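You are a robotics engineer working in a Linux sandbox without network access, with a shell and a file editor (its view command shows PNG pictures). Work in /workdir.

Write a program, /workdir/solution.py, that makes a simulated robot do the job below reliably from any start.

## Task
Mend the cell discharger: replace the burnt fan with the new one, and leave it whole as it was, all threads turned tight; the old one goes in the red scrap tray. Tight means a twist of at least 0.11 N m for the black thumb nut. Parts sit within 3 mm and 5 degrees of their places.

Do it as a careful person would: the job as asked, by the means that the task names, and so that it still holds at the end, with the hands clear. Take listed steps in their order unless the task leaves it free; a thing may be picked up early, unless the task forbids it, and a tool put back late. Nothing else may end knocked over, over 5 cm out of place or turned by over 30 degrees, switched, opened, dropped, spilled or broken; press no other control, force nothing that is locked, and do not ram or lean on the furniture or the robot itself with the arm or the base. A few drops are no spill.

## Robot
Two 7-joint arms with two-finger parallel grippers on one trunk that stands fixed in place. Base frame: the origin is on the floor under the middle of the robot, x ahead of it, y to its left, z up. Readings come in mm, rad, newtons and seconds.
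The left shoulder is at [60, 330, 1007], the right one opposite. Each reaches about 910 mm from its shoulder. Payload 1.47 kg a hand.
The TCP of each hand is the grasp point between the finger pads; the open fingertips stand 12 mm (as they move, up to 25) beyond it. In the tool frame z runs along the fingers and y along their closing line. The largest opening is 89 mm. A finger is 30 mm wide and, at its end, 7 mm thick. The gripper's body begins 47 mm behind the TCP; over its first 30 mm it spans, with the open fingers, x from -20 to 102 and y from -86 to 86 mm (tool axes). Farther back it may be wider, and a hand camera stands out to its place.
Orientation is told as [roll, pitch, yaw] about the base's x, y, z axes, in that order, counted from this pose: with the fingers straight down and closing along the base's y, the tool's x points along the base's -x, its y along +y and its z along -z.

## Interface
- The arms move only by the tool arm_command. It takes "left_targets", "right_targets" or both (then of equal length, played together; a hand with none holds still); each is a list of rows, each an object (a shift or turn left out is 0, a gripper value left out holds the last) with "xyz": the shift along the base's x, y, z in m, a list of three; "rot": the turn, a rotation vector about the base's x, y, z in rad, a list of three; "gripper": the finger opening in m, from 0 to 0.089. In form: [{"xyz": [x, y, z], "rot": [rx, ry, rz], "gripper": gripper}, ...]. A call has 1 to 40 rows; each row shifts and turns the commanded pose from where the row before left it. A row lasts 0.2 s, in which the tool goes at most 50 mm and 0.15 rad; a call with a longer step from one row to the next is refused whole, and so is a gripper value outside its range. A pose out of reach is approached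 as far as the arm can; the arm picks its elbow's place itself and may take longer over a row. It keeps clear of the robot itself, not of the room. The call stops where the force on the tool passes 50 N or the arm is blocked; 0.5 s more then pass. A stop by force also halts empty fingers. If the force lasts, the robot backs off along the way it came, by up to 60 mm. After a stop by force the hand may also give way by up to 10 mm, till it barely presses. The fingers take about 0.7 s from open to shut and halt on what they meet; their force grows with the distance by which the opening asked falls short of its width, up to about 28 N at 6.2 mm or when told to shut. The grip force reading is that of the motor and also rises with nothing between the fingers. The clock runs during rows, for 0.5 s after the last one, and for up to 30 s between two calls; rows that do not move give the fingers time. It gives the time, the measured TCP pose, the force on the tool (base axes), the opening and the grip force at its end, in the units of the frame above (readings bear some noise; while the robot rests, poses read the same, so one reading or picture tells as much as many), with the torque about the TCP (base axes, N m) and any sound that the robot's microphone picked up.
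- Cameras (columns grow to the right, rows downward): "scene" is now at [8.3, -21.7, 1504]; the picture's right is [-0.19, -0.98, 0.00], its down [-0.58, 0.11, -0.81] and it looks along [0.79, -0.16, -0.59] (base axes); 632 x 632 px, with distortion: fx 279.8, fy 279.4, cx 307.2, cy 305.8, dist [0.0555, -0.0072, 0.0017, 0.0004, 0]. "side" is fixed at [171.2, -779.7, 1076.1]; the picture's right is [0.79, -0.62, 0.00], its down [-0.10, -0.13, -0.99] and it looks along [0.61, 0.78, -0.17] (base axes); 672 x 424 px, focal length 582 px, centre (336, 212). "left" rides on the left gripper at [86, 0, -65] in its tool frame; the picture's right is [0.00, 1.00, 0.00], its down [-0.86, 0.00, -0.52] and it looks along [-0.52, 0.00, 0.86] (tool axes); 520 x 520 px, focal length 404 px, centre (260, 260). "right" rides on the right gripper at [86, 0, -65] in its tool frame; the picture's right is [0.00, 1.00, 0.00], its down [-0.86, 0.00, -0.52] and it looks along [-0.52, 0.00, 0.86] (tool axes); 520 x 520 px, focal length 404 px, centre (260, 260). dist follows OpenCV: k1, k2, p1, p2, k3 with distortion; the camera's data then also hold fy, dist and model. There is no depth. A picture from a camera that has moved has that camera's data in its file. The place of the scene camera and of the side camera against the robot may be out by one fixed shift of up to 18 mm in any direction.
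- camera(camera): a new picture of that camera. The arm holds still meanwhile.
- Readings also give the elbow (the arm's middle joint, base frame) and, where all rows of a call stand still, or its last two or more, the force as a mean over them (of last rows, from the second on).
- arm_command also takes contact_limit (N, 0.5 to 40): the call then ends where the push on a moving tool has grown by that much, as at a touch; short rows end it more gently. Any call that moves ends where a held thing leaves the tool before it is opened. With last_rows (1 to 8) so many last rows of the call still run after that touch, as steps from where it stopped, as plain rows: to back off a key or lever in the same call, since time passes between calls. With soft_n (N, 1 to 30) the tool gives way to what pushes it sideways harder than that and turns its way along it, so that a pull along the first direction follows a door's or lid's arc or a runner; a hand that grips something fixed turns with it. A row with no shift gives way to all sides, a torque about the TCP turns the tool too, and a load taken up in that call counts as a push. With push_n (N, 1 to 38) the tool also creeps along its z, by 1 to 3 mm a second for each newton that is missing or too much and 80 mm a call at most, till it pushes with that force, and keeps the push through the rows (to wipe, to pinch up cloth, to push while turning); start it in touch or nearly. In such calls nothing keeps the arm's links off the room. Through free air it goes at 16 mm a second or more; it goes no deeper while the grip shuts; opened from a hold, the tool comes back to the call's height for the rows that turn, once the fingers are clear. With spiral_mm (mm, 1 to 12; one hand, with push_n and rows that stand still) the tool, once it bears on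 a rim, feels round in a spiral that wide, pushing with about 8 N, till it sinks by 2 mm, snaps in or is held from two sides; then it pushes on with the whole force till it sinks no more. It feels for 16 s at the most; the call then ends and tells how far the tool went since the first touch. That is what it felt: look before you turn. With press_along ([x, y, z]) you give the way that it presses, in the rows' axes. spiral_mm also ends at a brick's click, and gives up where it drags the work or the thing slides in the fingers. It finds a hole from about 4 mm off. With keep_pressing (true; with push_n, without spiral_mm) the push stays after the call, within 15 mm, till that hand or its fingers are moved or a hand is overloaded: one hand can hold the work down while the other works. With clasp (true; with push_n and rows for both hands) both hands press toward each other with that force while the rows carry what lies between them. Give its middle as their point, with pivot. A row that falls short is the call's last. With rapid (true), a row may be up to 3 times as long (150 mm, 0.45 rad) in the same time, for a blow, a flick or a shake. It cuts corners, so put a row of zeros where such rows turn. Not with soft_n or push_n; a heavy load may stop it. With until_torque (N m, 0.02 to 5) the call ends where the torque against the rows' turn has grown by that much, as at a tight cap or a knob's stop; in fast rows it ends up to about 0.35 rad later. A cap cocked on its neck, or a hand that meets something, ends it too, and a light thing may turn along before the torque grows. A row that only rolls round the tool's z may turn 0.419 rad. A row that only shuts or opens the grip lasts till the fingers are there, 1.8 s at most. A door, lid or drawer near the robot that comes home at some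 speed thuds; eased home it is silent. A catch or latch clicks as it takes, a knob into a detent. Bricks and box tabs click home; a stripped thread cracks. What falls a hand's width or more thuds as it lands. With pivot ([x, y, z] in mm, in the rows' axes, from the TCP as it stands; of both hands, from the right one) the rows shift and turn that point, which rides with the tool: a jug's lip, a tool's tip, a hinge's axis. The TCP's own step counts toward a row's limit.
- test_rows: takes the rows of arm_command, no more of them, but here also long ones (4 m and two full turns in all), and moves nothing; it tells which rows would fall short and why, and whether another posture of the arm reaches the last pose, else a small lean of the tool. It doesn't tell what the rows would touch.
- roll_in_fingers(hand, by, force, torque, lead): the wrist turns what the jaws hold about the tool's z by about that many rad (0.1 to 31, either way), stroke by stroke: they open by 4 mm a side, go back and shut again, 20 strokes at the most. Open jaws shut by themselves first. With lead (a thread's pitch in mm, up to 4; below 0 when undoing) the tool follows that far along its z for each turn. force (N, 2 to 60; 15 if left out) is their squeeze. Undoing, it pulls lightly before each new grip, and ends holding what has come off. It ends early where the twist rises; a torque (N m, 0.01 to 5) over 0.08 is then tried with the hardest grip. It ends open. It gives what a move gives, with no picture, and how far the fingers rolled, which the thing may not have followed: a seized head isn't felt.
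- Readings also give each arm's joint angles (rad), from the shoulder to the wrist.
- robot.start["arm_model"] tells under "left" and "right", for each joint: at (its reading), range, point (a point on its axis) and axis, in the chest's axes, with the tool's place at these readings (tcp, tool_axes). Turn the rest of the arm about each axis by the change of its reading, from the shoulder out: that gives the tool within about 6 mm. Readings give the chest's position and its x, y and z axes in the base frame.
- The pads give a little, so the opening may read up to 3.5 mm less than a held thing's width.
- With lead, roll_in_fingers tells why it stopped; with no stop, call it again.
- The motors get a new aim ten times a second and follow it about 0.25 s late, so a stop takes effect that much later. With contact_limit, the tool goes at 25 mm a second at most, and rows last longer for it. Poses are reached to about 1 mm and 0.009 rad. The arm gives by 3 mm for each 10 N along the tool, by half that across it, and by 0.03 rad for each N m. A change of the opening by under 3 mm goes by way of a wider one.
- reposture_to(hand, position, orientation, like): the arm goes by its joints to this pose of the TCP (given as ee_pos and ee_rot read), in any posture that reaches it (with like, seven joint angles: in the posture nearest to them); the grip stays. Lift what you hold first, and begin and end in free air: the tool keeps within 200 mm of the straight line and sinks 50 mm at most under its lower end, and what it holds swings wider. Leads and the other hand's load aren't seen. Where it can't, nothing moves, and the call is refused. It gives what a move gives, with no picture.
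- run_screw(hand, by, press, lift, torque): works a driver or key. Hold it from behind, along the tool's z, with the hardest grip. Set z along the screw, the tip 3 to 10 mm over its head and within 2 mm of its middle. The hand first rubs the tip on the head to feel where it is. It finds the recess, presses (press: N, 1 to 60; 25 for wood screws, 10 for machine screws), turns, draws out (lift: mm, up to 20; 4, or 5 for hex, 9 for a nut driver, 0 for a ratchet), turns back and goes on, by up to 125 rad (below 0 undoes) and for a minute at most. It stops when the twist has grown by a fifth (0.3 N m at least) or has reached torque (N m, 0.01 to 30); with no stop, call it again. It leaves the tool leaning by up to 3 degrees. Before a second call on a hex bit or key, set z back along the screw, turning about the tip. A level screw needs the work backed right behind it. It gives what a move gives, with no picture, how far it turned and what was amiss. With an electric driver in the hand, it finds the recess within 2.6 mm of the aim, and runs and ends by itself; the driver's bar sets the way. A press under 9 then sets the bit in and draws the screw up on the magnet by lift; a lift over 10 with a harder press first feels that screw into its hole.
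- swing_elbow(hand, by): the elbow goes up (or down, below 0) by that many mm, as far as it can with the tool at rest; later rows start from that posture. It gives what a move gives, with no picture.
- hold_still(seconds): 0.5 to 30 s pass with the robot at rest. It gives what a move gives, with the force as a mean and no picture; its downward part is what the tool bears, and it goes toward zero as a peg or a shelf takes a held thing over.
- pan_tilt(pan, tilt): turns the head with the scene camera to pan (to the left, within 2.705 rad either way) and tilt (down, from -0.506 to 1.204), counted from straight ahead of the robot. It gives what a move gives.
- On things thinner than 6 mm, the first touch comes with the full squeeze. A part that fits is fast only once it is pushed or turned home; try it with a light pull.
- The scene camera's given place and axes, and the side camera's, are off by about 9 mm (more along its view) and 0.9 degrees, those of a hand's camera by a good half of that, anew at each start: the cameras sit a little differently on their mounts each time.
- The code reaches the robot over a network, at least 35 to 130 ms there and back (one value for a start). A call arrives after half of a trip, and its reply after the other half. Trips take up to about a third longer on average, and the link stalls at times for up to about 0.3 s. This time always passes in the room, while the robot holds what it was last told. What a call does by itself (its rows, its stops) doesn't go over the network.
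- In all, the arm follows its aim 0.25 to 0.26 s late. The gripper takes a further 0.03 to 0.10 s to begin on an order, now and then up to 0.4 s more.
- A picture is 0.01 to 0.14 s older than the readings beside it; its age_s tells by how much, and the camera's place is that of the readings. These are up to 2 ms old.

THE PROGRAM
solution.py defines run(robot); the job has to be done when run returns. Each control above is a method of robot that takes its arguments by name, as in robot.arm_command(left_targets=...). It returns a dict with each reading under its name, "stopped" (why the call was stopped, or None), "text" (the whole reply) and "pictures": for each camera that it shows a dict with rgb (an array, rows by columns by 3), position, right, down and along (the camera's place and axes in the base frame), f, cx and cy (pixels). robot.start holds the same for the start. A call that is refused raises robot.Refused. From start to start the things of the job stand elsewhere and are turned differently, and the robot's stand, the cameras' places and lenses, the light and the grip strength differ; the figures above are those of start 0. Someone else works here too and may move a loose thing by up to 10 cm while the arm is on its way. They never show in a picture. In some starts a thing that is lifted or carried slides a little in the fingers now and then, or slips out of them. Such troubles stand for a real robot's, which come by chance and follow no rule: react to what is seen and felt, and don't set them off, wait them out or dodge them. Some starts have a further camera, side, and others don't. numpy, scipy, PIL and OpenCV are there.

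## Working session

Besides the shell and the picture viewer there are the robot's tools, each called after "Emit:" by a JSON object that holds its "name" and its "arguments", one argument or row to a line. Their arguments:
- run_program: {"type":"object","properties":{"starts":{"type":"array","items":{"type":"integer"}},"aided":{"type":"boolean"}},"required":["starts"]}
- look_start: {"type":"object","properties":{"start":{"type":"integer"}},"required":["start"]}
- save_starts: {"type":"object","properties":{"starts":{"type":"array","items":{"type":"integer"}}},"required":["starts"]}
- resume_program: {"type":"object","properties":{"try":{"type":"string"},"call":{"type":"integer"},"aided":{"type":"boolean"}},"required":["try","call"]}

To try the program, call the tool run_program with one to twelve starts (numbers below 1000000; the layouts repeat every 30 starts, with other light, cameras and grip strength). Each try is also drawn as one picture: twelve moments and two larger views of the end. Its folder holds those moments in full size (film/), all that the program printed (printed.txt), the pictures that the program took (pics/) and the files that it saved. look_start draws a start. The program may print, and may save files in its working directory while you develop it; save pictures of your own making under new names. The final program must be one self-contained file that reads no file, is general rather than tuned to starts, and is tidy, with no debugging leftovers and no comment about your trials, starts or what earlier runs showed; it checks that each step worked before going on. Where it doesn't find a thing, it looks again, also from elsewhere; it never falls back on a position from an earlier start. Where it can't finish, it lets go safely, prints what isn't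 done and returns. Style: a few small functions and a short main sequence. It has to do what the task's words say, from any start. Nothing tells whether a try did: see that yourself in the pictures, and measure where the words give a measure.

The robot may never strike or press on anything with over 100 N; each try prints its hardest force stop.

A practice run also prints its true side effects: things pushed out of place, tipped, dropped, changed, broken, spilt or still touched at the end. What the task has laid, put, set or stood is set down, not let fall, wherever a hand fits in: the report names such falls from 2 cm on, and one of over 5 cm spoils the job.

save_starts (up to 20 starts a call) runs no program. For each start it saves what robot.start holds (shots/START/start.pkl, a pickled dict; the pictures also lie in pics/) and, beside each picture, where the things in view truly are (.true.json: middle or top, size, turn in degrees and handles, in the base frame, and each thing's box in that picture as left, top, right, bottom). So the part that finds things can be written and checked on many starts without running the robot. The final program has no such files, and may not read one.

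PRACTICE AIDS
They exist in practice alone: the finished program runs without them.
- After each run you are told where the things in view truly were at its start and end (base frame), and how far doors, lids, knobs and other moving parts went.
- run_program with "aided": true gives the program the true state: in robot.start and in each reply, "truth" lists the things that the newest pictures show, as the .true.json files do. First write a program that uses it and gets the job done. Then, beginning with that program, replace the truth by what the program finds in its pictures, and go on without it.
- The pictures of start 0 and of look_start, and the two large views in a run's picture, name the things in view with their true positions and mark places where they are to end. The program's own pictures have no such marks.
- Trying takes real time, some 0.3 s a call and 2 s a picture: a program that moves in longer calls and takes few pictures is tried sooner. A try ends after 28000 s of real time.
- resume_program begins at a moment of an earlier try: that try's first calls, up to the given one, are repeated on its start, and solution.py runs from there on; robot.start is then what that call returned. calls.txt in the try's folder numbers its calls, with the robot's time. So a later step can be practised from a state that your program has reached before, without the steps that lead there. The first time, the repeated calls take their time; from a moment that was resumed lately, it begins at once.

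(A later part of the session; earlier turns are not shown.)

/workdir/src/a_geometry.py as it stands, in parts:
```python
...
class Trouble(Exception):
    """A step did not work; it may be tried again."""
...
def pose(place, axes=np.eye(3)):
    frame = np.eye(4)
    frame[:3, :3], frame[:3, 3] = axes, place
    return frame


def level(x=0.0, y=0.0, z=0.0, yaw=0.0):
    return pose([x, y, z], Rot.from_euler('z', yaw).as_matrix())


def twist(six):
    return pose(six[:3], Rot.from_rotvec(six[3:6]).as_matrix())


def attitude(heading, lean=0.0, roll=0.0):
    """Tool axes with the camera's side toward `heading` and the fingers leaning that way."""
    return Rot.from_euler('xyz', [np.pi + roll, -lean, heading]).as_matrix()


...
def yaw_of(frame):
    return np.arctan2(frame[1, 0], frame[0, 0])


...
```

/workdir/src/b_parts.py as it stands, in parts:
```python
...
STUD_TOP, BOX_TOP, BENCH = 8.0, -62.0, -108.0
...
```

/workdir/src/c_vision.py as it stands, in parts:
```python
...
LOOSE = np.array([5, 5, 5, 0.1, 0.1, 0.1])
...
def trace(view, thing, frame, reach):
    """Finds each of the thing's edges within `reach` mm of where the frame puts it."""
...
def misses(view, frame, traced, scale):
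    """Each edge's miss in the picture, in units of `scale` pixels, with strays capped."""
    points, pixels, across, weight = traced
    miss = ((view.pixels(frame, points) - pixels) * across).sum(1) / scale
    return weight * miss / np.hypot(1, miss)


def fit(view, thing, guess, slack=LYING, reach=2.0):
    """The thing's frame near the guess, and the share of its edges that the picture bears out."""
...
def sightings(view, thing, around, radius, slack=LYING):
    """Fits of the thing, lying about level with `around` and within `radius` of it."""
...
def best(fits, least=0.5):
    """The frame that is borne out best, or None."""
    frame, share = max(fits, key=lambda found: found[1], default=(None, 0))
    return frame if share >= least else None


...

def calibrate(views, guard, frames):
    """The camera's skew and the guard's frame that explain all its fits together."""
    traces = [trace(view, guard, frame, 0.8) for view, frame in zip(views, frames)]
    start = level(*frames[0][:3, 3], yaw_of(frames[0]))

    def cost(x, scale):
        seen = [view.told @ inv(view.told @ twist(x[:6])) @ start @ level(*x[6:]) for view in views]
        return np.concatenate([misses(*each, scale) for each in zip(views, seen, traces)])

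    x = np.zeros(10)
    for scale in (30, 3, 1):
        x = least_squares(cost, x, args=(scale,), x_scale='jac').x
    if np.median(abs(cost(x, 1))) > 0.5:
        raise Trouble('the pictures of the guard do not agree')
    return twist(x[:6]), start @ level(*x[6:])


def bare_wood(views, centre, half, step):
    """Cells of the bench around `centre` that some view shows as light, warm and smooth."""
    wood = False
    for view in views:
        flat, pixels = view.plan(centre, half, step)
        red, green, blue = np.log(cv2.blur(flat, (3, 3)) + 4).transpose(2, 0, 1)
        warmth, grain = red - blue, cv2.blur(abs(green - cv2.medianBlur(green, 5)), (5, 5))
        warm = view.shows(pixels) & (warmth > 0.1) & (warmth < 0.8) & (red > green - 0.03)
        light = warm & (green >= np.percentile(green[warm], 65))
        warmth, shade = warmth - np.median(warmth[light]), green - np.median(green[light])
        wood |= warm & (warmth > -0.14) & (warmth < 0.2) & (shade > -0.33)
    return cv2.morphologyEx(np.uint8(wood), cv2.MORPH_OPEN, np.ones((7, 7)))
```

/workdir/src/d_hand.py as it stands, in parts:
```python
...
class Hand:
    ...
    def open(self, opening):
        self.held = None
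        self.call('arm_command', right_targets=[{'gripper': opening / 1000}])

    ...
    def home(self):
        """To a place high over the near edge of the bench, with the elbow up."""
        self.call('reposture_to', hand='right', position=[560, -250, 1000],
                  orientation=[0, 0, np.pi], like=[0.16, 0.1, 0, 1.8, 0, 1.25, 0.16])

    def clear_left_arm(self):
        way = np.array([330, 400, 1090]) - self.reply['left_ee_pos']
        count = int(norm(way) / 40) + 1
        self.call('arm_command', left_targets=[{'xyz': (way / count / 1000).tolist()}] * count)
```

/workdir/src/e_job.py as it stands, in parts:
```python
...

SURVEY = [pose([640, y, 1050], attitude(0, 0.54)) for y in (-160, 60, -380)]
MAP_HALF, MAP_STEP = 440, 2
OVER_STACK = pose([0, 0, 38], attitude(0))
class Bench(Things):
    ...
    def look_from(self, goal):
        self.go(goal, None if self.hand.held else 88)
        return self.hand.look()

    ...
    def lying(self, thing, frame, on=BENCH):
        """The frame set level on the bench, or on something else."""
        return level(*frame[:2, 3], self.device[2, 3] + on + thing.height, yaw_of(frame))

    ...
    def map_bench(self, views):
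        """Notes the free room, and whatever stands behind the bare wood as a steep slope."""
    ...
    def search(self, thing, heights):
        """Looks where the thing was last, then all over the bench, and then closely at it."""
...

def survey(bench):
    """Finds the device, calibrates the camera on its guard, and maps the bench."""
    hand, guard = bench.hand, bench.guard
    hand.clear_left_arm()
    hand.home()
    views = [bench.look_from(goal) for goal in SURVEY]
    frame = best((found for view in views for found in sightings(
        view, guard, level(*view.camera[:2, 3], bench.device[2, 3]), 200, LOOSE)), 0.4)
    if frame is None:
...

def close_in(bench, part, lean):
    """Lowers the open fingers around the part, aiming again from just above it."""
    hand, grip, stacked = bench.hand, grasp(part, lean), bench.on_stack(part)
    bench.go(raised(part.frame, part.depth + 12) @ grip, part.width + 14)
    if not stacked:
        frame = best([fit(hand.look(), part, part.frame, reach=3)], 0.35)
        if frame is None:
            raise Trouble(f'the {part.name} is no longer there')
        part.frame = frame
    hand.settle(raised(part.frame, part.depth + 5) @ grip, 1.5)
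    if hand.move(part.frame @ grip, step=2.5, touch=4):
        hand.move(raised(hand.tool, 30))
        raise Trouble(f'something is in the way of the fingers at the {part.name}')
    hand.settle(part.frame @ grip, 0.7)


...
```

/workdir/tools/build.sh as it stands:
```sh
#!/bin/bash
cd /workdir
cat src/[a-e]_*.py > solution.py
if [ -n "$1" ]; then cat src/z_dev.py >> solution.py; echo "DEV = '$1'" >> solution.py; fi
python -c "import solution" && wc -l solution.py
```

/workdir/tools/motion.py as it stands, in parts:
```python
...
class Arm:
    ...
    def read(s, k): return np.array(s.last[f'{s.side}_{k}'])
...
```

```bash
cd /workdir && python - <<'EOF'
import sys; sys.path.insert(0,'tools'); from sub import sub
sub('src/c_vision.py',("cv2.blur(abs(green - cv2.medianBlur(green, 5)), (5, 5))","cv2.blur(abs(green - cv2.blur(green, (9, 9))), (7, 7))"),("(shade > -0.33)","(shade - 10 * grain.clip(max=0.025) > -0.45)"))
s=open('src/e_job.py').read()
a=s.index("def survey(bench)"); b=s.index("def close_in")
s=s[:a]+'''def circle_guard(bench):
    """Pictures of the guard from several sides, slants and offsets."""
    for turn, lean, roll, side in ((0, 0.5, 0, 45), (1.2, 0.15, 0, 0), (0.4, 0.2, -0.3, -30),
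                                   (-0.4, 0.2, 0.3, 30), (-1.2, 0.15, 0, 0), (0, 0.1, 0, -40)):
        axes = attitude(turn, lean, roll)
        yield bench.look_from(bench.device @ pose(axes @ [0, side, -68], axes))


def survey(bench):
    """Finds the device, calibrates the camera on its guard, and maps the bench."""
    hand, guard = bench.hand, bench.guard
    hand.clear_left_arm()
    hand.home()
    views = [bench.look_from(goal) for goal in SURVEY]
    frame = best((found for view in views for found in sightings(
        view, guard, level(*view.camera[:2, 3], bench.device[2, 3]), 200, LOOSE)), 0.45)
    if frame is None:
        raise Trouble('the discharger is not to be seen')
    bench.device = level(*frame[:2, 3], bench.device[2, 3], yaw_of(frame))
    fits = [(view, best(sightings(view, guard, bench.device, 30, LOOSE), 0.45))
            for view in [*circle_guard(bench), *views]]
    hand.skew, bench.device = calibrate(guard, [pair for pair in fits if pair[1] is not None])
    view = bench.look_from(bench.device @ OVER_STACK)
    device = best([fit(view, guard, bench.device)], 0.45)
    label = best([fit(view, bench.label, bench.device @ bench.label.seat)])
    if device is None or label is None:
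        raise Trouble('the discharger is not where it was')
    bench.device, bench.label.seat = device, inv(device) @ label
    for part in (*bench.nuts, guard, bench.filter, bench.burnt):
        part.frame = device @ part.seat
    for view in views:
        view.camera = view.told @ hand.skew
    bench.map_bench(views)
    for thing, finder in ((bench.fan, sightings), (bench.tray, tray_sightings)):
        thing.frame = best(found for view in views for found in finder(
            view, thing, bench.lying(thing, view.camera), 260))
        if thing.frame is None:
            bench.search(thing, [BENCH])


'''+s[b:]
open('src/e_job.py','w').write(s)
sub('src/c_vision.py',('''def calibrate(views, guard, frames):
    """The camera's skew and the guard's frame that explain all its fits together."""
    traces = [trace(view, guard, frame, 0.8) for view, frame in zip(views, frames)]
    start = level(*frames[0][:3, 3], yaw_of(frames[0]))

    def cost(x, scale):
        seen = [view.told @ inv(view.told @ twist(x[:6])) @ start @ level(*x[6:]) for view in views]
        return np.concatenate([misses(*each, scale) for each in zip(views, seen, traces)])
''','''def calibrate(guard, fits):
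    """The camera's skew and the guard's frame that explain all its (view, frame) fits together."""
    if len(fits) < 7:
        raise Trouble('the guard shows in too few pictures')
    traces = [(view, trace(view, guard, frame, 0.8)) for view, frame in fits]
    start = level(*fits[0][1][:3, 3], yaw_of(fits[0][1]))

    def cost(x, scale):
        for view, _ in traces:
            view.camera = view.told @ twist(x[:6])
        frame = start @ level(*x[6:])
        return np.concatenate([misses(view, frame, traced, scale) for view, traced in traces])
'''))
sub('src/e_job.py',("pose([640, y, 1050]","pose([620, y, 1050]"))
EOF
tools/build.sh full
```

```text
870 solution.py
```

Emit:
{"name": "run_program", "arguments": {
  "starts": [0,2,28,29]
}}

```text
start 0: the program ran to its end; ended at 568 s after 168 calls; force stops 0; side effects: none; picture: runs/014_start0/film.png
truly, at the start (base frame, mm): cell discharger middle [678.0, -58.0, 798.0], turned -95.0 degrees; new fan middle [793.0, -269.0, 750.0], turned 75.0 degrees; dust filter middle [676.0, -83.0, 836.0], turned -95.0 degrees; fan guard middle [676.0, -83.0, 844.0], turned -95.0 degrees; black thumb nut middle [658.0, -61.0, 855.0], turned -95.0 degrees; black thumb nut middle [694.0, -104.0, 855.0], turned -95.0 degrees; burnt fan middle [676.0, -83.0, 822.0], turned -95.0 degrees; scrap top [703.0, 132.0, 744.0], turned -68.0 degrees; red scrap tray middle [703.0, 132.0, 754.0], turned -68.0 degrees
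truly, at the end (base frame, mm): cell discharger middle [677.0, -58.0, 798.0], turned -95.0 degrees; new fan middle [793.0, -269.0, 750.0], turned 75.0 degrees; dust filter middle [737.0, -362.0, 744.0], turned -95.0 degrees; fan guard middle [665.0, -281.0, 744.0], turned -26.0 degrees; black thumb nut middle [699.0, -213.0, 747.0], turned 51.0 degrees; black thumb nut middle [636.0, -202.0, 747.0], turned 16.0 degrees; burnt fan middle [627.0, -366.0, 750.0], turned -90.0 degrees; scrap top [703.0, 132.0, 744.0], turned -68.0 degrees; discharger leaflet middle [949.0, -267.0, 873.0], turned -90.0 degrees
scrap: the tray is out of reach
scrap: the tray is out of reach
scrap: the tray is out of reach
scrap: the tray is out of reach
scrap: the tray is out of reach
Not done: scrap burnt fan, put_on new fan, put_on dust filter, put_on fan guard, screw_on thumb nut, screw_on thumb nut
park: the burnt fan left the fingers
([5, 1, 5, 0.01, 0.15, 0.01]))
            ~~~^^^^^^^^^^^^^^^^^^^^^^^^^^^^^^^^^^^^^^^^^^^^^^^^^^^^^^^^^^^^^^^^^^^^^^
  File "solution.py", line 196, in fit
    traced = trace(view, thing, guess @ twist(change * slack), reach)
  File "solution.py", line 162, in trace
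    edges = np.array(thing.edges, float)
                     ^^^^^^^^^^^
AttributeError: 'NoneType' object has no attribute 'edges'

start 2: the program ran to its end; ended at 1261 s after 421 calls; force stops 0; side effects: none; picture: runs/014_start2/film.png
truly, at the start (base frame, mm): cell discharger middle [654.0, -237.0, 798.0], turned -78.0 degrees; new fan middle [781.0, -230.0, 750.0], turned -105.0 degrees; dust filter middle [659.0, -262.0, 836.0], turned -78.0 degrees; fan guard middle [659.0, -262.0, 844.0], turned -78.0 degrees; black thumb nut middle [636.0, -246.0, 855.0], turned -78.0 degrees; black thumb nut middle [683.0, -277.0, 855.0], turned -78.0 degrees; burnt fan middle [659.0, -262.0, 822.0], turned -78.0 degrees; scrap top [673.0, 1.0, 744.0], turned -96.0 degrees; red scrap tray middle [673.0, 1.0, 754.0], turned -96.0 degrees; yellow banana plug middle [254.0, -663.0, 746.0], turned -90.0 degrees; black banana plug middle [254.0, -703.0, 746.0], turned -90.0 degrees
truly, at the end (base frame, mm): cell discharger middle [649.0, -247.0, 798.0], turned -74.0 degrees; new fan middle [657.0, -271.0, 822.0], turned -74.0 degrees; dust filter middle [656.0, -271.0, 836.0], turned -74.0 degrees; fan guard middle [657.0, -271.0, 844.0], turned -74.0 degrees; black thumb nut middle [631.0, -258.0, 855.0], turned -93.0 degrees; black thumb nut middle [681.0, -285.0, 855.0], turned 46.0 degrees; burnt fan middle [675.0, 4.0, 754.0], turned -4.0 degrees; scrap top [673.0, 1.0, 744.0], turned -96.0 degrees; red scrap tray middle [673.0, 1.0, 754.0], turned -96.0 degrees; discharger leaflet middle [949.0, -367.0, 873.0], turned -90.0 degrees
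screw_on: the nut is not screwed down tight
screw_on: the arm fell short: out of reach
The fan is replaced.

start 28: the program ran to its end; ended at 579 s after 167 calls; force stops 0; side effects: dc fan old is still touched; picture: runs/014_start28/film.png
truly, at the start (base frame, mm): cell discharger middle [739.0, -208.0, 798.0], turned -100.0 degrees; new fan middle [688.0, -384.0, 750.0], turned -56.0 degrees; dust filter middle [735.0, -233.0, 836.0], turned -100.0 degrees; fan guard middle [735.0, -233.0, 844.0], turned -100.0 degrees; black thumb nut middle [719.0, -210.0, 855.0], turned -100.0 degrees; black thumb nut middle [751.0, -256.0, 855.0], turned -100.0 degrees; burnt fan middle [735.0, -233.0, 822.0], turned -100.0 degrees; scrap top [782.0, 12.0, 744.0], turned -81.0 degrees
truly, at the end (base frame, mm): cell discharger middle [739.0, -209.0, 798.0], turned -100.0 degrees; new fan middle [688.0, -384.0, 750.0], turned -56.0 degrees; dust filter middle [664.0, 8.0, 744.0], turned -100.0 degrees; fan guard middle [676.0, -513.0, 744.0], turned -66.0 degrees; black thumb nut middle [727.0, -465.0, 747.0], turned 47.0 degrees; black thumb nut middle [666.0, -82.0, 747.0], turned -104.0 degrees; burnt fan middle [696.0, -29.0, 895.0], turned -65.0 degrees; scrap top [782.0, 12.0, 744.0], turned -81.0 degrees; red scrap tray middle [782.0, 12.0, 754.0], turned -81.0 degrees; new carbon filter middle [981.0, -136.0, 745.0], turned 20.0 degrees; microfibre cloth middle [861.0, 271.0, 743.0]
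take_off: the dust filter left the fingers
scrap: the tray is out of reach
scrap: the tray is out of reach
scrap: the tray is out of reach
scrap: the tray is out of reach
scrap: the tray is out of reach
Not done: scrap burnt fan, put_on new fan, put_on dust filter, put_on fan guard, screw_on thumb nut, screw_on thumb nut
park: there is no room for the burnt fan
park: there is no room for the burnt fan
withdraw: there is no room for the burnt fan

start 29: the program ran to its end; ended at 563 s after 153 calls; force stops 0; side effects: none; picture: runs/014_start29/film.png
truly, at the start (base frame, mm): cell discharger middle [712.0, -178.0, 798.0], turned -92.0 degrees; new fan middle [718.0, -466.0, 750.0], turned 21.0 degrees; dust filter middle [711.0, -203.0, 836.0], turned -92.0 degrees; fan guard middle [711.0, -203.0, 844.0], turned -92.0 degrees; black thumb nut middle [692.0, -182.0, 855.0], turned -92.0 degrees; black thumb nut middle [730.0, -223.0, 855.0], turned -92.0 degrees; burnt fan middle [711.0, -203.0, 822.0], turned -92.0 degrees; scrap top [725.0, 13.0, 744.0], turned -78.0 degrees
truly, at the end (base frame, mm): cell discharger middle [712.0, -178.0, 798.0], turned -92.0 degrees; new fan middle [718.0, -466.0, 750.0], turned 21.0 degrees; dust filter middle [622.0, -452.0, 744.0], turned -92.0 degrees; fan guard middle [642.0, -352.0, 744.0], turned -24.0 degrees; black thumb nut middle [715.0, -333.0, 747.0], turned 90.0 degrees; black thumb nut middle [614.0, -282.0, 747.0], turned -93.0 degrees; burnt fan middle [611.0, -73.0, 750.0], turned -93.0 degrees; scrap top [725.0, 13.0, 744.0], turned -78.0 degrees; red scrap tray middle [725.0, 13.0, 754.0], turned -78.0 degrees
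scrap: the tray is out of reach
scrap: the tray is out of reach
scrap: the tray is out of reach
scrap: the tray is out of reach
scrap: the tray is out of reach
Not done: scrap burnt fan, put_on new fan, put_on dust filter, put_on fan guard, screw_on thumb nut, screw_on thumb nut
```

```bash
cd /workdir; awk '/==STEP put_on new/{f=1} f' runs/014_start2/log.txt | grep -v "settle\|>go>\|look_from>go\|go>travel" | sed 's/ 0\.  *0\. / /; s/  */ /g' | cut -c1-250 | sed -n '1,400p' | grep -v "FIT\|PIC" | head -110
```

```text
==STEP put_on new fan
#159 take>lift>close_in>move contact_limit=4 [774.1, -227.5, 768.0] [-0.002, 0.299, 2.884] F [-0.5, 0.5, 0.7] o 63.9 j -0.141 0.473 t 584.8 right joints allow a turn about the tool's z of: [2.967, -4.014]
#165 put_on>take>lift>shut_on [774.2, -228.9, 767.7] [-0.003, 0.297, 2.878] F [0.1, 0.0, 0.3] o 49.8 j -0.143 0.476 t 589.0 right joints allow a turn about the tool's z of: [2.967, -4.014]
#167 put_on>take>lift>move [773.9, -228.3, 778.5] [-0.003, 0.297, 2.878] F [1.3, 0.0, -0.2] o 49.8 j -0.143 0.476 t 591.1 right joints allow a turn about the tool's z of: [2.967, -4.014]
 HOLD new fan [-0.08 -0.08 -0.07 0.17 -0.18 0.03] s0.73
#172 take>park>set_down>move contact_limit=4 [597.4, -97.4, 775.3] [-0.002, 0.3, -1.735] F [-0.5, -0.1, -0.6] o 49.8 j 0.374 -1.204 t 602.4 right joints allow a turn about the tool's z of: [4.712, -2.618]
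#173 take>park>set_down>move contact_limit=3 [599.1, -96.5, 767.8] [-0.002, 0.3, -1.735] F [0.7, 0.5, 0.5] o 49.8 j 0.37 -1.204 t 604.5 right joints allow a turn about the tool's z of: [4.712, -2.618] stopped in row 8 (right hand): touch
#174 take>park>set_down>open [597.9, -97.4, 768.0] [-0.002, 0.3, -1.735] F [-0.3, -0.1, 0.9] o 60.0 j 0.372 -1.206 t 605.5 right joints allow a turn about the tool's z of: [4.712, -2.618]
#175 take>park>set_down>move [597.5, -96.7, 798.0] [-0.002, 0.3, -1.735] F [-0.2, 0.2, -0.4] o 60.0 j 0.384 -1.196 t 607.3 right joints allow a turn about the tool's z of: [4.712, -2.618]
#185 take>lift>close_in>move contact_limit=4 [599.6, -89.6, 764.8] [0.003, 0.005, -1.735] F [0.6, 0.0, -0.1] o 64.0 j 0.387 -0.771 t 625.5 right joints allow a turn about the tool's z of: [4.538, -2.618]
#189 take>take>lift>shut_on [599.3, -90.4, 763.9] [0.003, 0.005, -1.735] F [0.9, -0.3, -0.6] o 50.1 j 0.386 -0.771 t 628.3 right joints allow a turn about the tool's z of: [4.538, -2.618]
#191 take>take>lift>move [599.4, -89.8, 774.2] [0.003, 0.005, -1.735] F [0.0, 0.3, 0.0] o 50.1 j 0.393 -0.777 t 630.5 right joints allow a turn about the tool's z of: [4.538, -2.618]
 DEVICE [ 658.74 -261.24 847.55 11.85]
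 HOLD new fan [-0.15 0.05 -0.18 -0.09 0.36 0.03] s0.74
#196 w>put_on>slip_on>move [658.7, -261.2, 883.0] [-0.005, 0.002, -2.941] F [0.1, -0.9, -0.5] o 50.1 j 0.178 -0.026 t 638.7 right joints allow a turn about the tool's z of: [3.316, -3.491]
#202 w>put_on>slip_on>move contact_limit=3 [659.1, -261.7, 836.3] [-0.005, 0.004, -2.943] F [-0.1, 0.8, 1.0] o 50.1 j 0.168 -0.021 t 648.6 right joints allow a turn about the tool's z of: [3.665, -3.491] stopped in row 34 (right hand): touch
#203 w>put_on>slip_on>open [659.1, -261.6, 836.3] [-0.005, 0.004, -2.943] F [-0.2, -0.8, 0.9] o 62.2 j 0.168 -0.021 t 649.6 right joints allow a turn about the tool's z of: [3.665, -3.491]
#204 w>put_on>move [658.9, -260.8, 865.8] [-0.005, 0.004, -2.943] F [0.7, 0.5, 0.4] o 62.2 j 0.173 -0.024 t 651.4 right joints allow a turn about the tool's z of: [3.316, -3.491]
 DEVICE [ 658.86 -261.36 847.55 11.79]
==STEP put_on dust filter
#217 take>lift>close_in>move contact_limit=4 [739.4, -440.3, 763.0] [0.005, 0.0, 2.149] F [-0.6, -0.1, 0.3] o 67.1 j -0.086 0.798 t 669.4 right joints allow a turn about the tool's z of: [2.443, -4.189]
#223 put_on>take>lift>shut_on [738.9, -441.3, 762.8] [0.005, 0.0, 2.147] F [0.1, 0.1, 0.0] o 52.8 j -0.086 0.796 t 673.6 right joints allow a turn about the tool's z of: [2.443, -4.189]
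#225 put_on>take>lift>move [739.0, -441.4, 771.7] [0.005, 0.0, 2.147] F [-0.8, 1.1, -0.1] o 52.8 j -0.087 0.796 t 675.5 right joints allow a turn about the tool's z of: [2.443, -4.189]
 DEVICE [ 658.59 -261.36 847.55 11.64]
 HOLD dust filter [ 0.74 -0.2 0.74 -0.04 -0.18 -0.21] s0.82
 SLID dust filter [ 0.74 -0.2 0.74 -0.04 -0.18 -0.21]
#230 w>put_on>slip_on>move [658.0, -261.3, 881.0] [-0.002, 0.003, -2.939] F [0.9, -0.6, 0.8] o 52.8 j 0.147 -0.037 t 683.5 right joints allow a turn about the tool's z of: [3.316, -3.491]
#241 w>put_on>slip_on>move contact_limit=3 [658.0, -261.9, 854.7] [0.0, 0.003, -2.939] F [-0.3, 0.2, 0.4] o 52.8 j 0.141 -0.035 t 694.2 right joints allow a turn about the tool's z of: [3.665, -3.491] stopped in row 20 (right hand): touch
#242 w>put_on>slip_on>open [658.0, -261.9, 854.7] [0.0, 0.003, -2.939] F [-0.3, -0.5, -0.2] o 64.9 j 0.141 -0.035 t 695.7 right joints allow a turn about the tool's z of: [3.665, -3.491]
#243 w>put_on>move [657.9, -261.9, 884.3] [0.0, 0.003, -2.939] F [0.8, 0.0, -1.0] o 64.9 j 0.145 -0.04 t 697.5 right joints allow a turn about the tool's z of: [3.316, -3.491]
 DEVICE [ 658.77 -261.24 847.55 11.79]
==STEP put_on fan guard
#255 take>lift>close_in>move contact_limit=4 [640.8, -460.1, 762.1] [-0.004, -0.002, -2.339] F [-0.2, -0.1, -0.6] o 70.0 j -0.012 -1.031 t 712.3 right joints allow a turn about the tool's z of: [4.538, -2.618]
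#259 put_on>take>lift>shut_on [639.3, -461.1, 762.4] [-0.004, -0.002, -2.339] F [-0.1, -0.2, 0.2] o 55.8 j -0.012 -1.033 t 715.3 right joints allow a turn about the tool's z of: [4.538, -2.618]
#261 put_on>take>lift>move [638.9, -460.8, 771.9] [-0.004, -0.002, -2.339] F [-0.7, -0.4, 0.6] o 55.8 j -0.012 -1.033 t 717.5 right joints allow a turn about the tool's z of: [4.538, -2.618]
 DEVICE [ 658.67 -261.1 847.55 11.68]
 HOLD fan guard [ 0.39 -0.04 0.34 0.06 -0.18 0.28] s0.85
#266 w>put_on>slip_on>move [658.6, -261.1, 882.2] [-0.005, -0.002, -2.937] F [-1.5, 0.2, -0.2] o 55.8 j -0.017 -0.101 t 725.9 right joints allow a turn about the tool's z of: [3.665, -3.491]
#270 w>put_on>slip_on>move contact_limit=3 [658.8, -261.4, 876.3] [-0.005, -0.002, -2.937] F [0.1, 0.5, 0.4] o 55.8 j -0.017 -0.101 t 729.0 right joints allow a turn about the tool's z of: [3.665, -3.491] stopped in row 5 (right hand): touch
#271 w>put_on>slip_on push_n=8 [658.9, -264.3, 862.2] [-0.004, 0.0, -2.955] F [-0.2, 1.6, 5.6] o 55.8 j -0.016 -0.089 t 746.9 right joints allow a turn about the tool's z of: [3.665, -3.491] the right tool went since the first touch: [-0.1, -2.5, 0.0
#272 w>put_on>slip_on>open [658.7, -264.3, 862.1] [-0.004, 0.0, -2.955] F [-0.3, -0.7, -0.3] o 68.1 j -0.017 -0.087 t 748.3 right joints allow a turn about the tool's z of: [3.665, -3.491]
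#273 w>put_on>move [657.5, -265.6, 886.8] [-0.004, 0.0, -2.955] F [-0.1, 0.1, 0.5] o 68.1 j -0.017 -0.089 t 750.1 right joints allow a turn about the tool's z of: [3.665, -3.491]
 DEVICE [ 658.52 -263.49 847.55 11. ]
==STEP screw_on thumb nut
#285 take>lift>close_in>move contact_limit=4 [672.0, -389.8, 767.3] [0.005, -0.003, -0.382] F [-1.5, -0.2, -0.1] o 33.8 j 0.11 -2.801 t 770.5 right joints allow a turn about the tool's z of: [6.283, -0.698]
#287 screw_on>take>lift>shut_on [671.9, -389.8, 767.3] [0.005, -0.003, -0.38] F [-0.4, 0.2, -0.7] o 18.7 j 0.11 -2.801 t 771.8 right joints allow a turn about the tool's z of: [6.283, -0.698]
#289 screw_on>take>lift>move [671.8, -389.8, 776.8] [0.005, -0.003, -0.38] F [-0.1, 0.0, -0.4] o 18.7 j 0.113 -2.801 t 773.7 right joints allow a turn about the tool's z of: [6.283, -0.698]
 DEVICE [ 658.53 -263.38 847.55 10.86]
 HOLD thumb nut [-2.58 -0.34 -2.12 -0.13 -1.62 -0. ] s0.83
 SLID thumb nut [-2.58 -0.34 -2.12 -0.13 -1.62 -0. ]
#294 w>screw_on>slip_on>move [685.0, -279.0, 887.9] [-0.012, -0.028, -2.707] F [0.4, -0.7, -0.5] o 18.7 j -0.192 -0.422 t 783.8 right joints allow a turn about the tool's z of: [3.84, -2.793]
#296 w>screw_on>slip_on>move contact_limit=3 [685.0, -276.9, 883.0] [-0.012, -0.028, -2.7] F [0.0, 0.6, 0.6] o 18.7 j -0.188 -0.428 t 785.8 right joints allow a turn about the tool's z of: [3.84, -2.967] stopped in row 7 (right hand): touch
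#297 w>screw_on>slip_on>open [685.0, -276.9, 882.9] [-0.012, -0.028, -2.7] F [0.0, 0.1, 0.6] o 32.1 j -0.188 -0.428 t 786.8 right joints allow a turn about the tool's z of: [3.84, -2.967]
#307 w>screw_on>roll by=31 torque=0.15 [682.4, -279.9, 880.4] [0.003, 0.002, -2.952] F [-0.1, 0.5, 0.2] o 0.3 j -0.234 -0.194 t 794.5 fingers rolled: 0.0 stopped: the jaws are shut, and hold nothing
#308 w>screw_on>roll by=31 torque=0.15 [682.4, -279.9, 880.4] [0.003, 0.002, -2.952] F [1.0, 0.1, -0.8] o 0.3 j -0.234 -0.194 t 796.6 fingers rolled: 0.0 stopped: the jaws are shut, and hold nothing
#309 w>screw_on>roll by=31 torque=0.15 [682.4, -279.9, 880.4] [0.003, 0.002, -2.952] F [-0.7, -0.1, 0.6] o 0.3 j -0.234 -0.194 t 798.7 fingers rolled: 0.0 stopped: the jaws are shut, and hold nothing
#310 w>screw_on>roll by=31 torque=0.15 [682.4, -279.9, 880.4] [0.003, 0.002, -2.952] F [0.4, -0.6, 0.0] o 0.3 j -0.234 -0.194 t 800.7 fingers rolled: 0.0 stopped: the jaws are shut, and hold nothing
#311 w>screw_on>move [681.9, -279.6, 904.9] [0.003, 0.002, -2.952] F [-0.2, 0.9, 0.4] o 0.3 j -0.236 -0.188 t 802.5 right joints allow a turn about the tool's z of: [3.491, -3.142]
#312 w>screw_on>home [559.7, -250.1, 1000.3] [0.003, 0.004, 3.142] F [0.3, 0.3, 0.2] o 0.3 j -0.009 0.161 t 803.8
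 DEVICE [ 658.35 -263.62 847.55 10.78]
!!TROUBLE the nut is not screwed down tight
 DEVICE [ 658.32 -263.63 847.55 10.8 ]
#331 take>lift>close_in>move contact_limit=4 [740.3, -81.3, 770.5] [-0.002, 0.3, -1.365] F [-0.4, -0.2, -0.3] o 34.4 j 0.515 -1.466 t 834.3 right joints allow a turn about the tool's z of: [4.712, -1.745]
#335 screw_on>take>lift>shut_on [741.5, -81.6, 770.4] [-0.002, 0.3, -1.365] F [-0.5, 1.0, 0.1] o 18.7 j 0.513 -1.468 t 836.6 right joints allow a turn about the tool's z of: [4.712, -1.745]
#337 screw_on>take>lift>move [741.4, -81.8, 780.2] [-0.002, 0.3, -1.365] F [0.5, -0.5, -0.3] o 18.7 j 0.515 -1.466 t 838.6 right joints allow a turn about the tool's z of: [4.712, -1.745]
!!TROUBLE the arm fell short: out of reach
 DEVICE [ 658.67 -263.63 847.55 10.85]
 HOLD thumb nut [-1.37 0.43 -2.43 0.03 -0.76 0. ] s0.43
#343 w>screw_on>slip_on>move [674.9, -280.0, 890.1] [-0.007, 0.306, -3.122] F [-0.5, 0.0, 0.1] o 18.7 j -0.049 0.061 t 853.8 right joints allow a turn about the tool's z of: [3.665, -3.665]
#354 w>screw_on>slip_on>move contact_limit=3 [675.3, -280.3, 884.6] [-0.007, 0.303, -3.122] F [-1.0, -0.8, 0.2] o 18.7 j -0.049 0.059 t 861.6 right joints allow a turn about the tool's z of: [3.665, -3.665] stopped in row 5 (right hand): touch
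#355 w>screw_on>slip_on push_n=8 [676.6, -284.4, 882.6] [-0.009, 0.298, -3.093] F [-4.6, -2.7, 1.6] o 18.4 j -0.031 0.007 t 871.6 right joints allow a turn about the tool's z of: [3.665, -3.665] the right tool went since the first touch: [1.5, -4.0, 
#356 w>screw_on>slip_on>open [675.6, -285.2, 882.2] [-0.009, 0.297, -3.093] F [-0.6, -0.2, 0.5] o 31.6 j -0.031 0.005 t 873.5 right joints allow a turn about the tool's z of: [3.665, -3.665]
#364 w>screw_on>roll by=31 torque=0.15 [681.8, -284.1, 878.8] [-0.007, -0.014, 0.178] F [-0.6, -0.3, 0.6] o 29.6 j -0.511 2.845 t 938.4 fingers rolled: 18.85
#365 w>screw_on>roll by=31 torque=0.15 [681.5, -284.2, 876.5] [-0.009, -0.003, 0.171] F [-0.4, 0.1, -0.3] o 28.9 j -0.506 2.855 t 997.1 fingers rolled: 15.708
#366 w>screw_on>roll by=31 torque=0.15 [681.5, -284.2, 876.0] [0.004, 0.012, 2.942] F [0.8, -0.5, 0.0] o 28.9 j -0.014 0.274 t 1028.4 fingers rolled: 3.211 stopped: the twist at the wrist rose to the torque asked for
#367 w>screw_on>roll by=0.8 torque=0.2 [681.4, -284.1, 876.1] [0.002, 0.012, 2.778] F [0.6, 0.2, 0.2] o 28.9 j -0.042 0.428 t 1039.8 fingers rolled: 0.017 stopped: the twist at the wrist rose to the torque asked for
#368 w>screw_on>move [681.2, -284.0, 900.8] [0.002, 0.012, 2.778] F [-0.6, 0.6, 0.6] o 28.9 j -0.044 0.428 t 1041.6 right joints allow a turn about the tool's z of: [2.967, -3.84]
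#369 w>screw_on>home [559.9, -250.5, 1000.5] [0.0, 0.005, -3.14] F [1.0, 0.6, 0.4] o 28.9 j 0.03 0.159 t 1043.0
 DEVICE [ 657.99 -270.37 847.55 16.75]
==STEP screw_on thumb nut
#383 take>lift>close_in>move contact_limit=4 [730.6, -379.4, 767.0] [0.003, 0.0, 3.011] F [-0.1, -0.7, -0.1] o 34.4 j -0.045 0.04 t 1061.6 right joints allow a turn about the tool's z of: [3.316, -3.491]
#387 screw_on>take>lift>shut_on [730.4, -380.7, 767.0] [0.003, 0.0, 3.011] F [-0.1, 0.1, -0.8] o 18.5 j -0.045 0.038 t 1064.2 right joints allow a turn about the tool's z of: [3.316, -3.491]
#389 screw_on>take>lift>move [730.8, -380.5, 776.7] [0.003, 0.0, 3.011] F [0.0, 0.5, 0.5] o 18.5 j -0.045 0.038 t 1066.3 right joints allow a turn about the tool's z of: [3.316, -3.491]
 DEVICE [ 656.99 -270.4 847.55 16.71]
 HOLD thumb nut [-2.28 0.62 -1.98 -0.1 -1.23 -0. ] s0.80
 SLID thumb nut [-2.28 0.62 -1.98 -0.1 -1.23 -0. ]
#394 w>screw_on>slip_on>move [633.1, -257.3, 886.2] [-0.002, -0.026, -3.032] F [0.0, -0.1, -0.3] o 18.5 j 0.033 0.024 t 1073.8 right joints allow a turn about the tool's z of: [3.491, -3.665]
#398 w>screw_on>slip_on>move contact_limit=3 [634.8, -256.7, 882.8] [-0.002, -0.026, -3.039] F [0.2, 0.8, 0.2] o 18.5 j 0.031 0.033 t 1076.6 right joints allow a turn about the tool's z of: [3.491, -3.665] stopped in row 5 (right hand): touch
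#399 w>screw_on>slip_on push_n=8 [632.1, -257.3, 878.7] [0.002, -0.023, -3.046] F [-0.1, 0.0, 0.3] o 18.5 j 0.03 0.042 t 1083.8 right joints allow a turn about the tool's z of: [3.491, -3.665] the right tool went since the first touch: [-3.3, -0.6, -
#400 w>screw_on>slip_on>open [633.2, -257.4, 878.8] [0.002, -0.023, -3.046] F [-0.2, -0.7, -0.6] o 31.5 j 0.03 0.042 t 1084.8 right joints allow a turn about the tool's z of: [3.491, -3.665]
#411 w>screw_on>roll by=31 torque=0.15 [631.9, -257.8, 878.0] [0.014, 0.0, -0.07] F [0.1, -0.1, -0.1] o 30.2 j -0.723 3.06 t 1152.6 fingers rolled: 19.199
#412 w>screw_on>roll by=31 torque=0.15 [631.5, -257.7, 876.6] [0.009, -0.012, -0.08] F [-1.0, 0.0, -0.4] o 28.7 j -0.763 3.058 t 1221.0 fingers rolled: 18.85
#413 w>screw_on>roll by=31 torque=0.15 [631.7, -257.7, 876.5] [-0.009, 0.004, 2.866] F [-0.2, -0.1, -0.1] o 28.7 j -0.227 0.318 t 1240.3 fingers rolled: 0.035 stopped: the twist at the wrist rose to the torque asked for
#414 w>screw_on>roll by=0.8 torque=0.2 [631.7, -257.7, 876.5] [-0.005, 0.003, 2.691] F [0.6, -0.2, 0.0] o 28.7 j -0.251 0.489 t 1252.0 fingers rolled: 0.035 stopped: the twist at the wrist rose to the torque asked for
#415 w>screw_on>move [631.6, -257.9, 901.4] [-0.005, 0.003, 2.691] F [0.3, -0.1, -0.2] o 28.7 j -0.255 0.496 t 1253.8 right joints allow a turn about the tool's z of: [2.967, -4.189]
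#416 w>screw_on>home [560.2, -250.5, 1000.1] [0.004, 0.003, 3.141] F [-0.5, -0.3, 0.2] o 28.7 j -0.005 0.161 t 1254.9
 DEVICE [ 656. -270.76 847.55 16.7 ]
#420 withdraw>move [656.8, -270.6, 910.1] [0.003, -0.002, -2.851] F [0.7, -0.3, -0.3] o 87.5 j 0.005 -0.187 t 1259.5 right joints allow a turn about the tool's z of: [3.491, -3.316]
#421 withdraw>home [559.8, -249.7, 999.7] [0.002, 0.005, 3.142] F [-0.3, 0.9, 0.8] o 87.5 j -0.007 0.161 t 1260.6
```

```bash
cd /workdir && ls && wc -l src/* && cat src/a_geometry.py src/b_parts.py
```

```text
pics
runs
shots
solution.py
src
start0
tools
v
   62 src/a_geometry.py
   64 src/b_parts.py
  167 src/c_vision.py
  150 src/d_hand.py
  379 src/e_job.py
   47 src/z_dev.py
  869 total
"""Replace the cell discharger's burnt fan with the right hand and its camera (mm, rad, N)."""
from dataclasses import dataclass
from functools import cache
from itertools import product

import cv2
import numpy as np
from numpy.linalg import inv, norm
from scipy.ndimage import gaussian_filter1d, map_coordinates, maximum_filter1d
from scipy.optimize import least_squares
from scipy.spatial.transform import Rotation as Rot


class Trouble(Exception):
    """A step did not work; it may be tried again."""


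# ---------------------------------------------------------------- poses

def pose(place, axes=np.eye(3)):
    frame = np.eye(4)
    frame[:3, :3], frame[:3, 3] = axes, place
    return frame


def level(x=0.0, y=0.0, z=0.0, yaw=0.0):
    return pose([x, y, z], Rot.from_euler('z', yaw).as_matrix())


def twist(six):
    return pose(six[:3], Rot.from_rotvec(six[3:6]).as_matrix())


def attitude(heading, lean=0.0, roll=0.0):
    """Tool axes with the camera's side toward `heading` and the fingers leaning that way."""
    return Rot.from_euler('xyz', [np.pi + roll, -lean, heading]).as_matrix()


def raised(frame, height):
    return level(z=height) @ frame


def carried(frame, points):
    return np.asarray(points) @ frame[:3, :3].T + frame[:3, 3]


def yaw_of(frame):
    return np.arctan2(frame[1, 0], frame[0, 0])


def apart(a, b):
    return norm(a[:2, 3] - b[:2, 3])


def wrap(angle):
    return (angle + np.pi) % (2 * np.pi) - np.pi


def grid(*axes):
    return np.stack(np.meshgrid(*axes, indexing='ij'), -1)


# ---------------------------------------------------------------- the parts
# A part's frame lies in the middle of its top face. An edge is (x, y, z, nx, ny, wall): the part's
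# tint falls along n, and a wall that faces the camera shows its lower end instead.

def ring(radius, sign=1, at=(0, 0), wall=0.0):
    angles = np.linspace(0, 2 * np.pi, 4 * int(4 + radius * 0.6), endpoint=False) + 0.1
    return [(at[0] + radius * c, at[1] + radius * s, 0, sign * c, sign * s, wall)
            for c, s in zip(np.cos(angles), np.sin(angles))]


def outline(half_x, half_y, wall=0.0):
    steps = list(product((-1, 1), np.linspace(-0.85, 0.85, 16)))
    return ([(s * half_x, t * half_y, 0, s, 0, wall) for s, t in steps]
            + [(t * half_x, s * half_y, 0, 0, s, wall) for s, t in steps])


def holes(sign):
    return [edge for at in product((-20, 20), repeat=2) for edge in ring(2.6, sign, at)]


@dataclass(eq=False)
class Thing:
    name: str
    width: float
    height: float
    tint: tuple               # mix of red, green and blue in which it shows best
    bands: list               # (outer radius, shade) from the middle outward
    edges: list
    seat: np.ndarray = None   # its place in the device's frame, which is the seated guard's
    depth: float = 0          # how far the fingertips go below its top
    blur: float = 0           # how far its bands may lie off in a slanted view
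    turns: int = 4            # symmetry of its edges
    frame: np.ndarray = None  # where it was last known to be


YELLOW, BLUE, DARK = (0.5, 0.5, -1), (0, 0, 1), (-0.5, -0.3, -0.2)
GRILLE = [(3.9, 1), (6.8, 0), (9.15, 1), (11.8, 0), (14.15, 1), (16.8, 0), (19.15, 1), (22.7, 0)]
BARS = [edge for radius, shade in GRILLE for edge in ring(radius, 2 * shade - 1)
        if min(abs(edge[0]), abs(edge[1])) > 2]
STUD_TOP, BOX_TOP, BENCH = 8.0, -62.0, -108.0
THREAD, PITCH = 4.3, 0.7


class Things:
    def __init__(self):
        self.guard = Thing('fan guard', 56, 8, YELLOW, GRILLE + [(27, 1)],
                           BARS + holes(-1) + outline(28, 28, wall=8), level(), depth=7.2)
        self.filter = Thing('dust filter', 53, 8, BLUE, [(22.3, 0), (26, 1)],
                            ring(22.3, -1) + holes(-1), level(z=-8), depth=7.2)
        self.burnt = Thing('burnt fan', 50, 20, DARK,
                           [(10.7, 0.5), (23, 1), (26, 0.8), (32, 0.5), (40, 0)],
                           outline(25, 25, wall=20) + ring(10.7, -1) + ring(22.8) + holes(1),
                           level(z=-16), depth=18)
        self.fan = Thing('new fan', 50, 20, DARK, [(10.7, 0), (24, 1)],
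                         outline(25, 25, wall=20) + ring(10.7, -1), level(z=-16), depth=18)
        self.nuts = [Thing('thumb nut', 20, 14, DARK, [(10, 1), (14, 0.4), (22, 0)],
                           ring(10, wall=10) + ring(2.2), level(x, -x, 14), depth=11.5, blur=5,
                           turns=1000) for x in (20, -20)]
        self.label = Thing('discharger', 30, 0, YELLOW, [(15, 1), (25, 0.5), (32, 0)],
                           outline(15, 25), level(0, 75, -61), blur=3, turns=2)
        self.tray = Thing('scrap tray', 110, 28, (), [], outline(55, 65))
        self.parts = [*self.nuts, self.guard, self.filter, self.burnt, self.fan]
```

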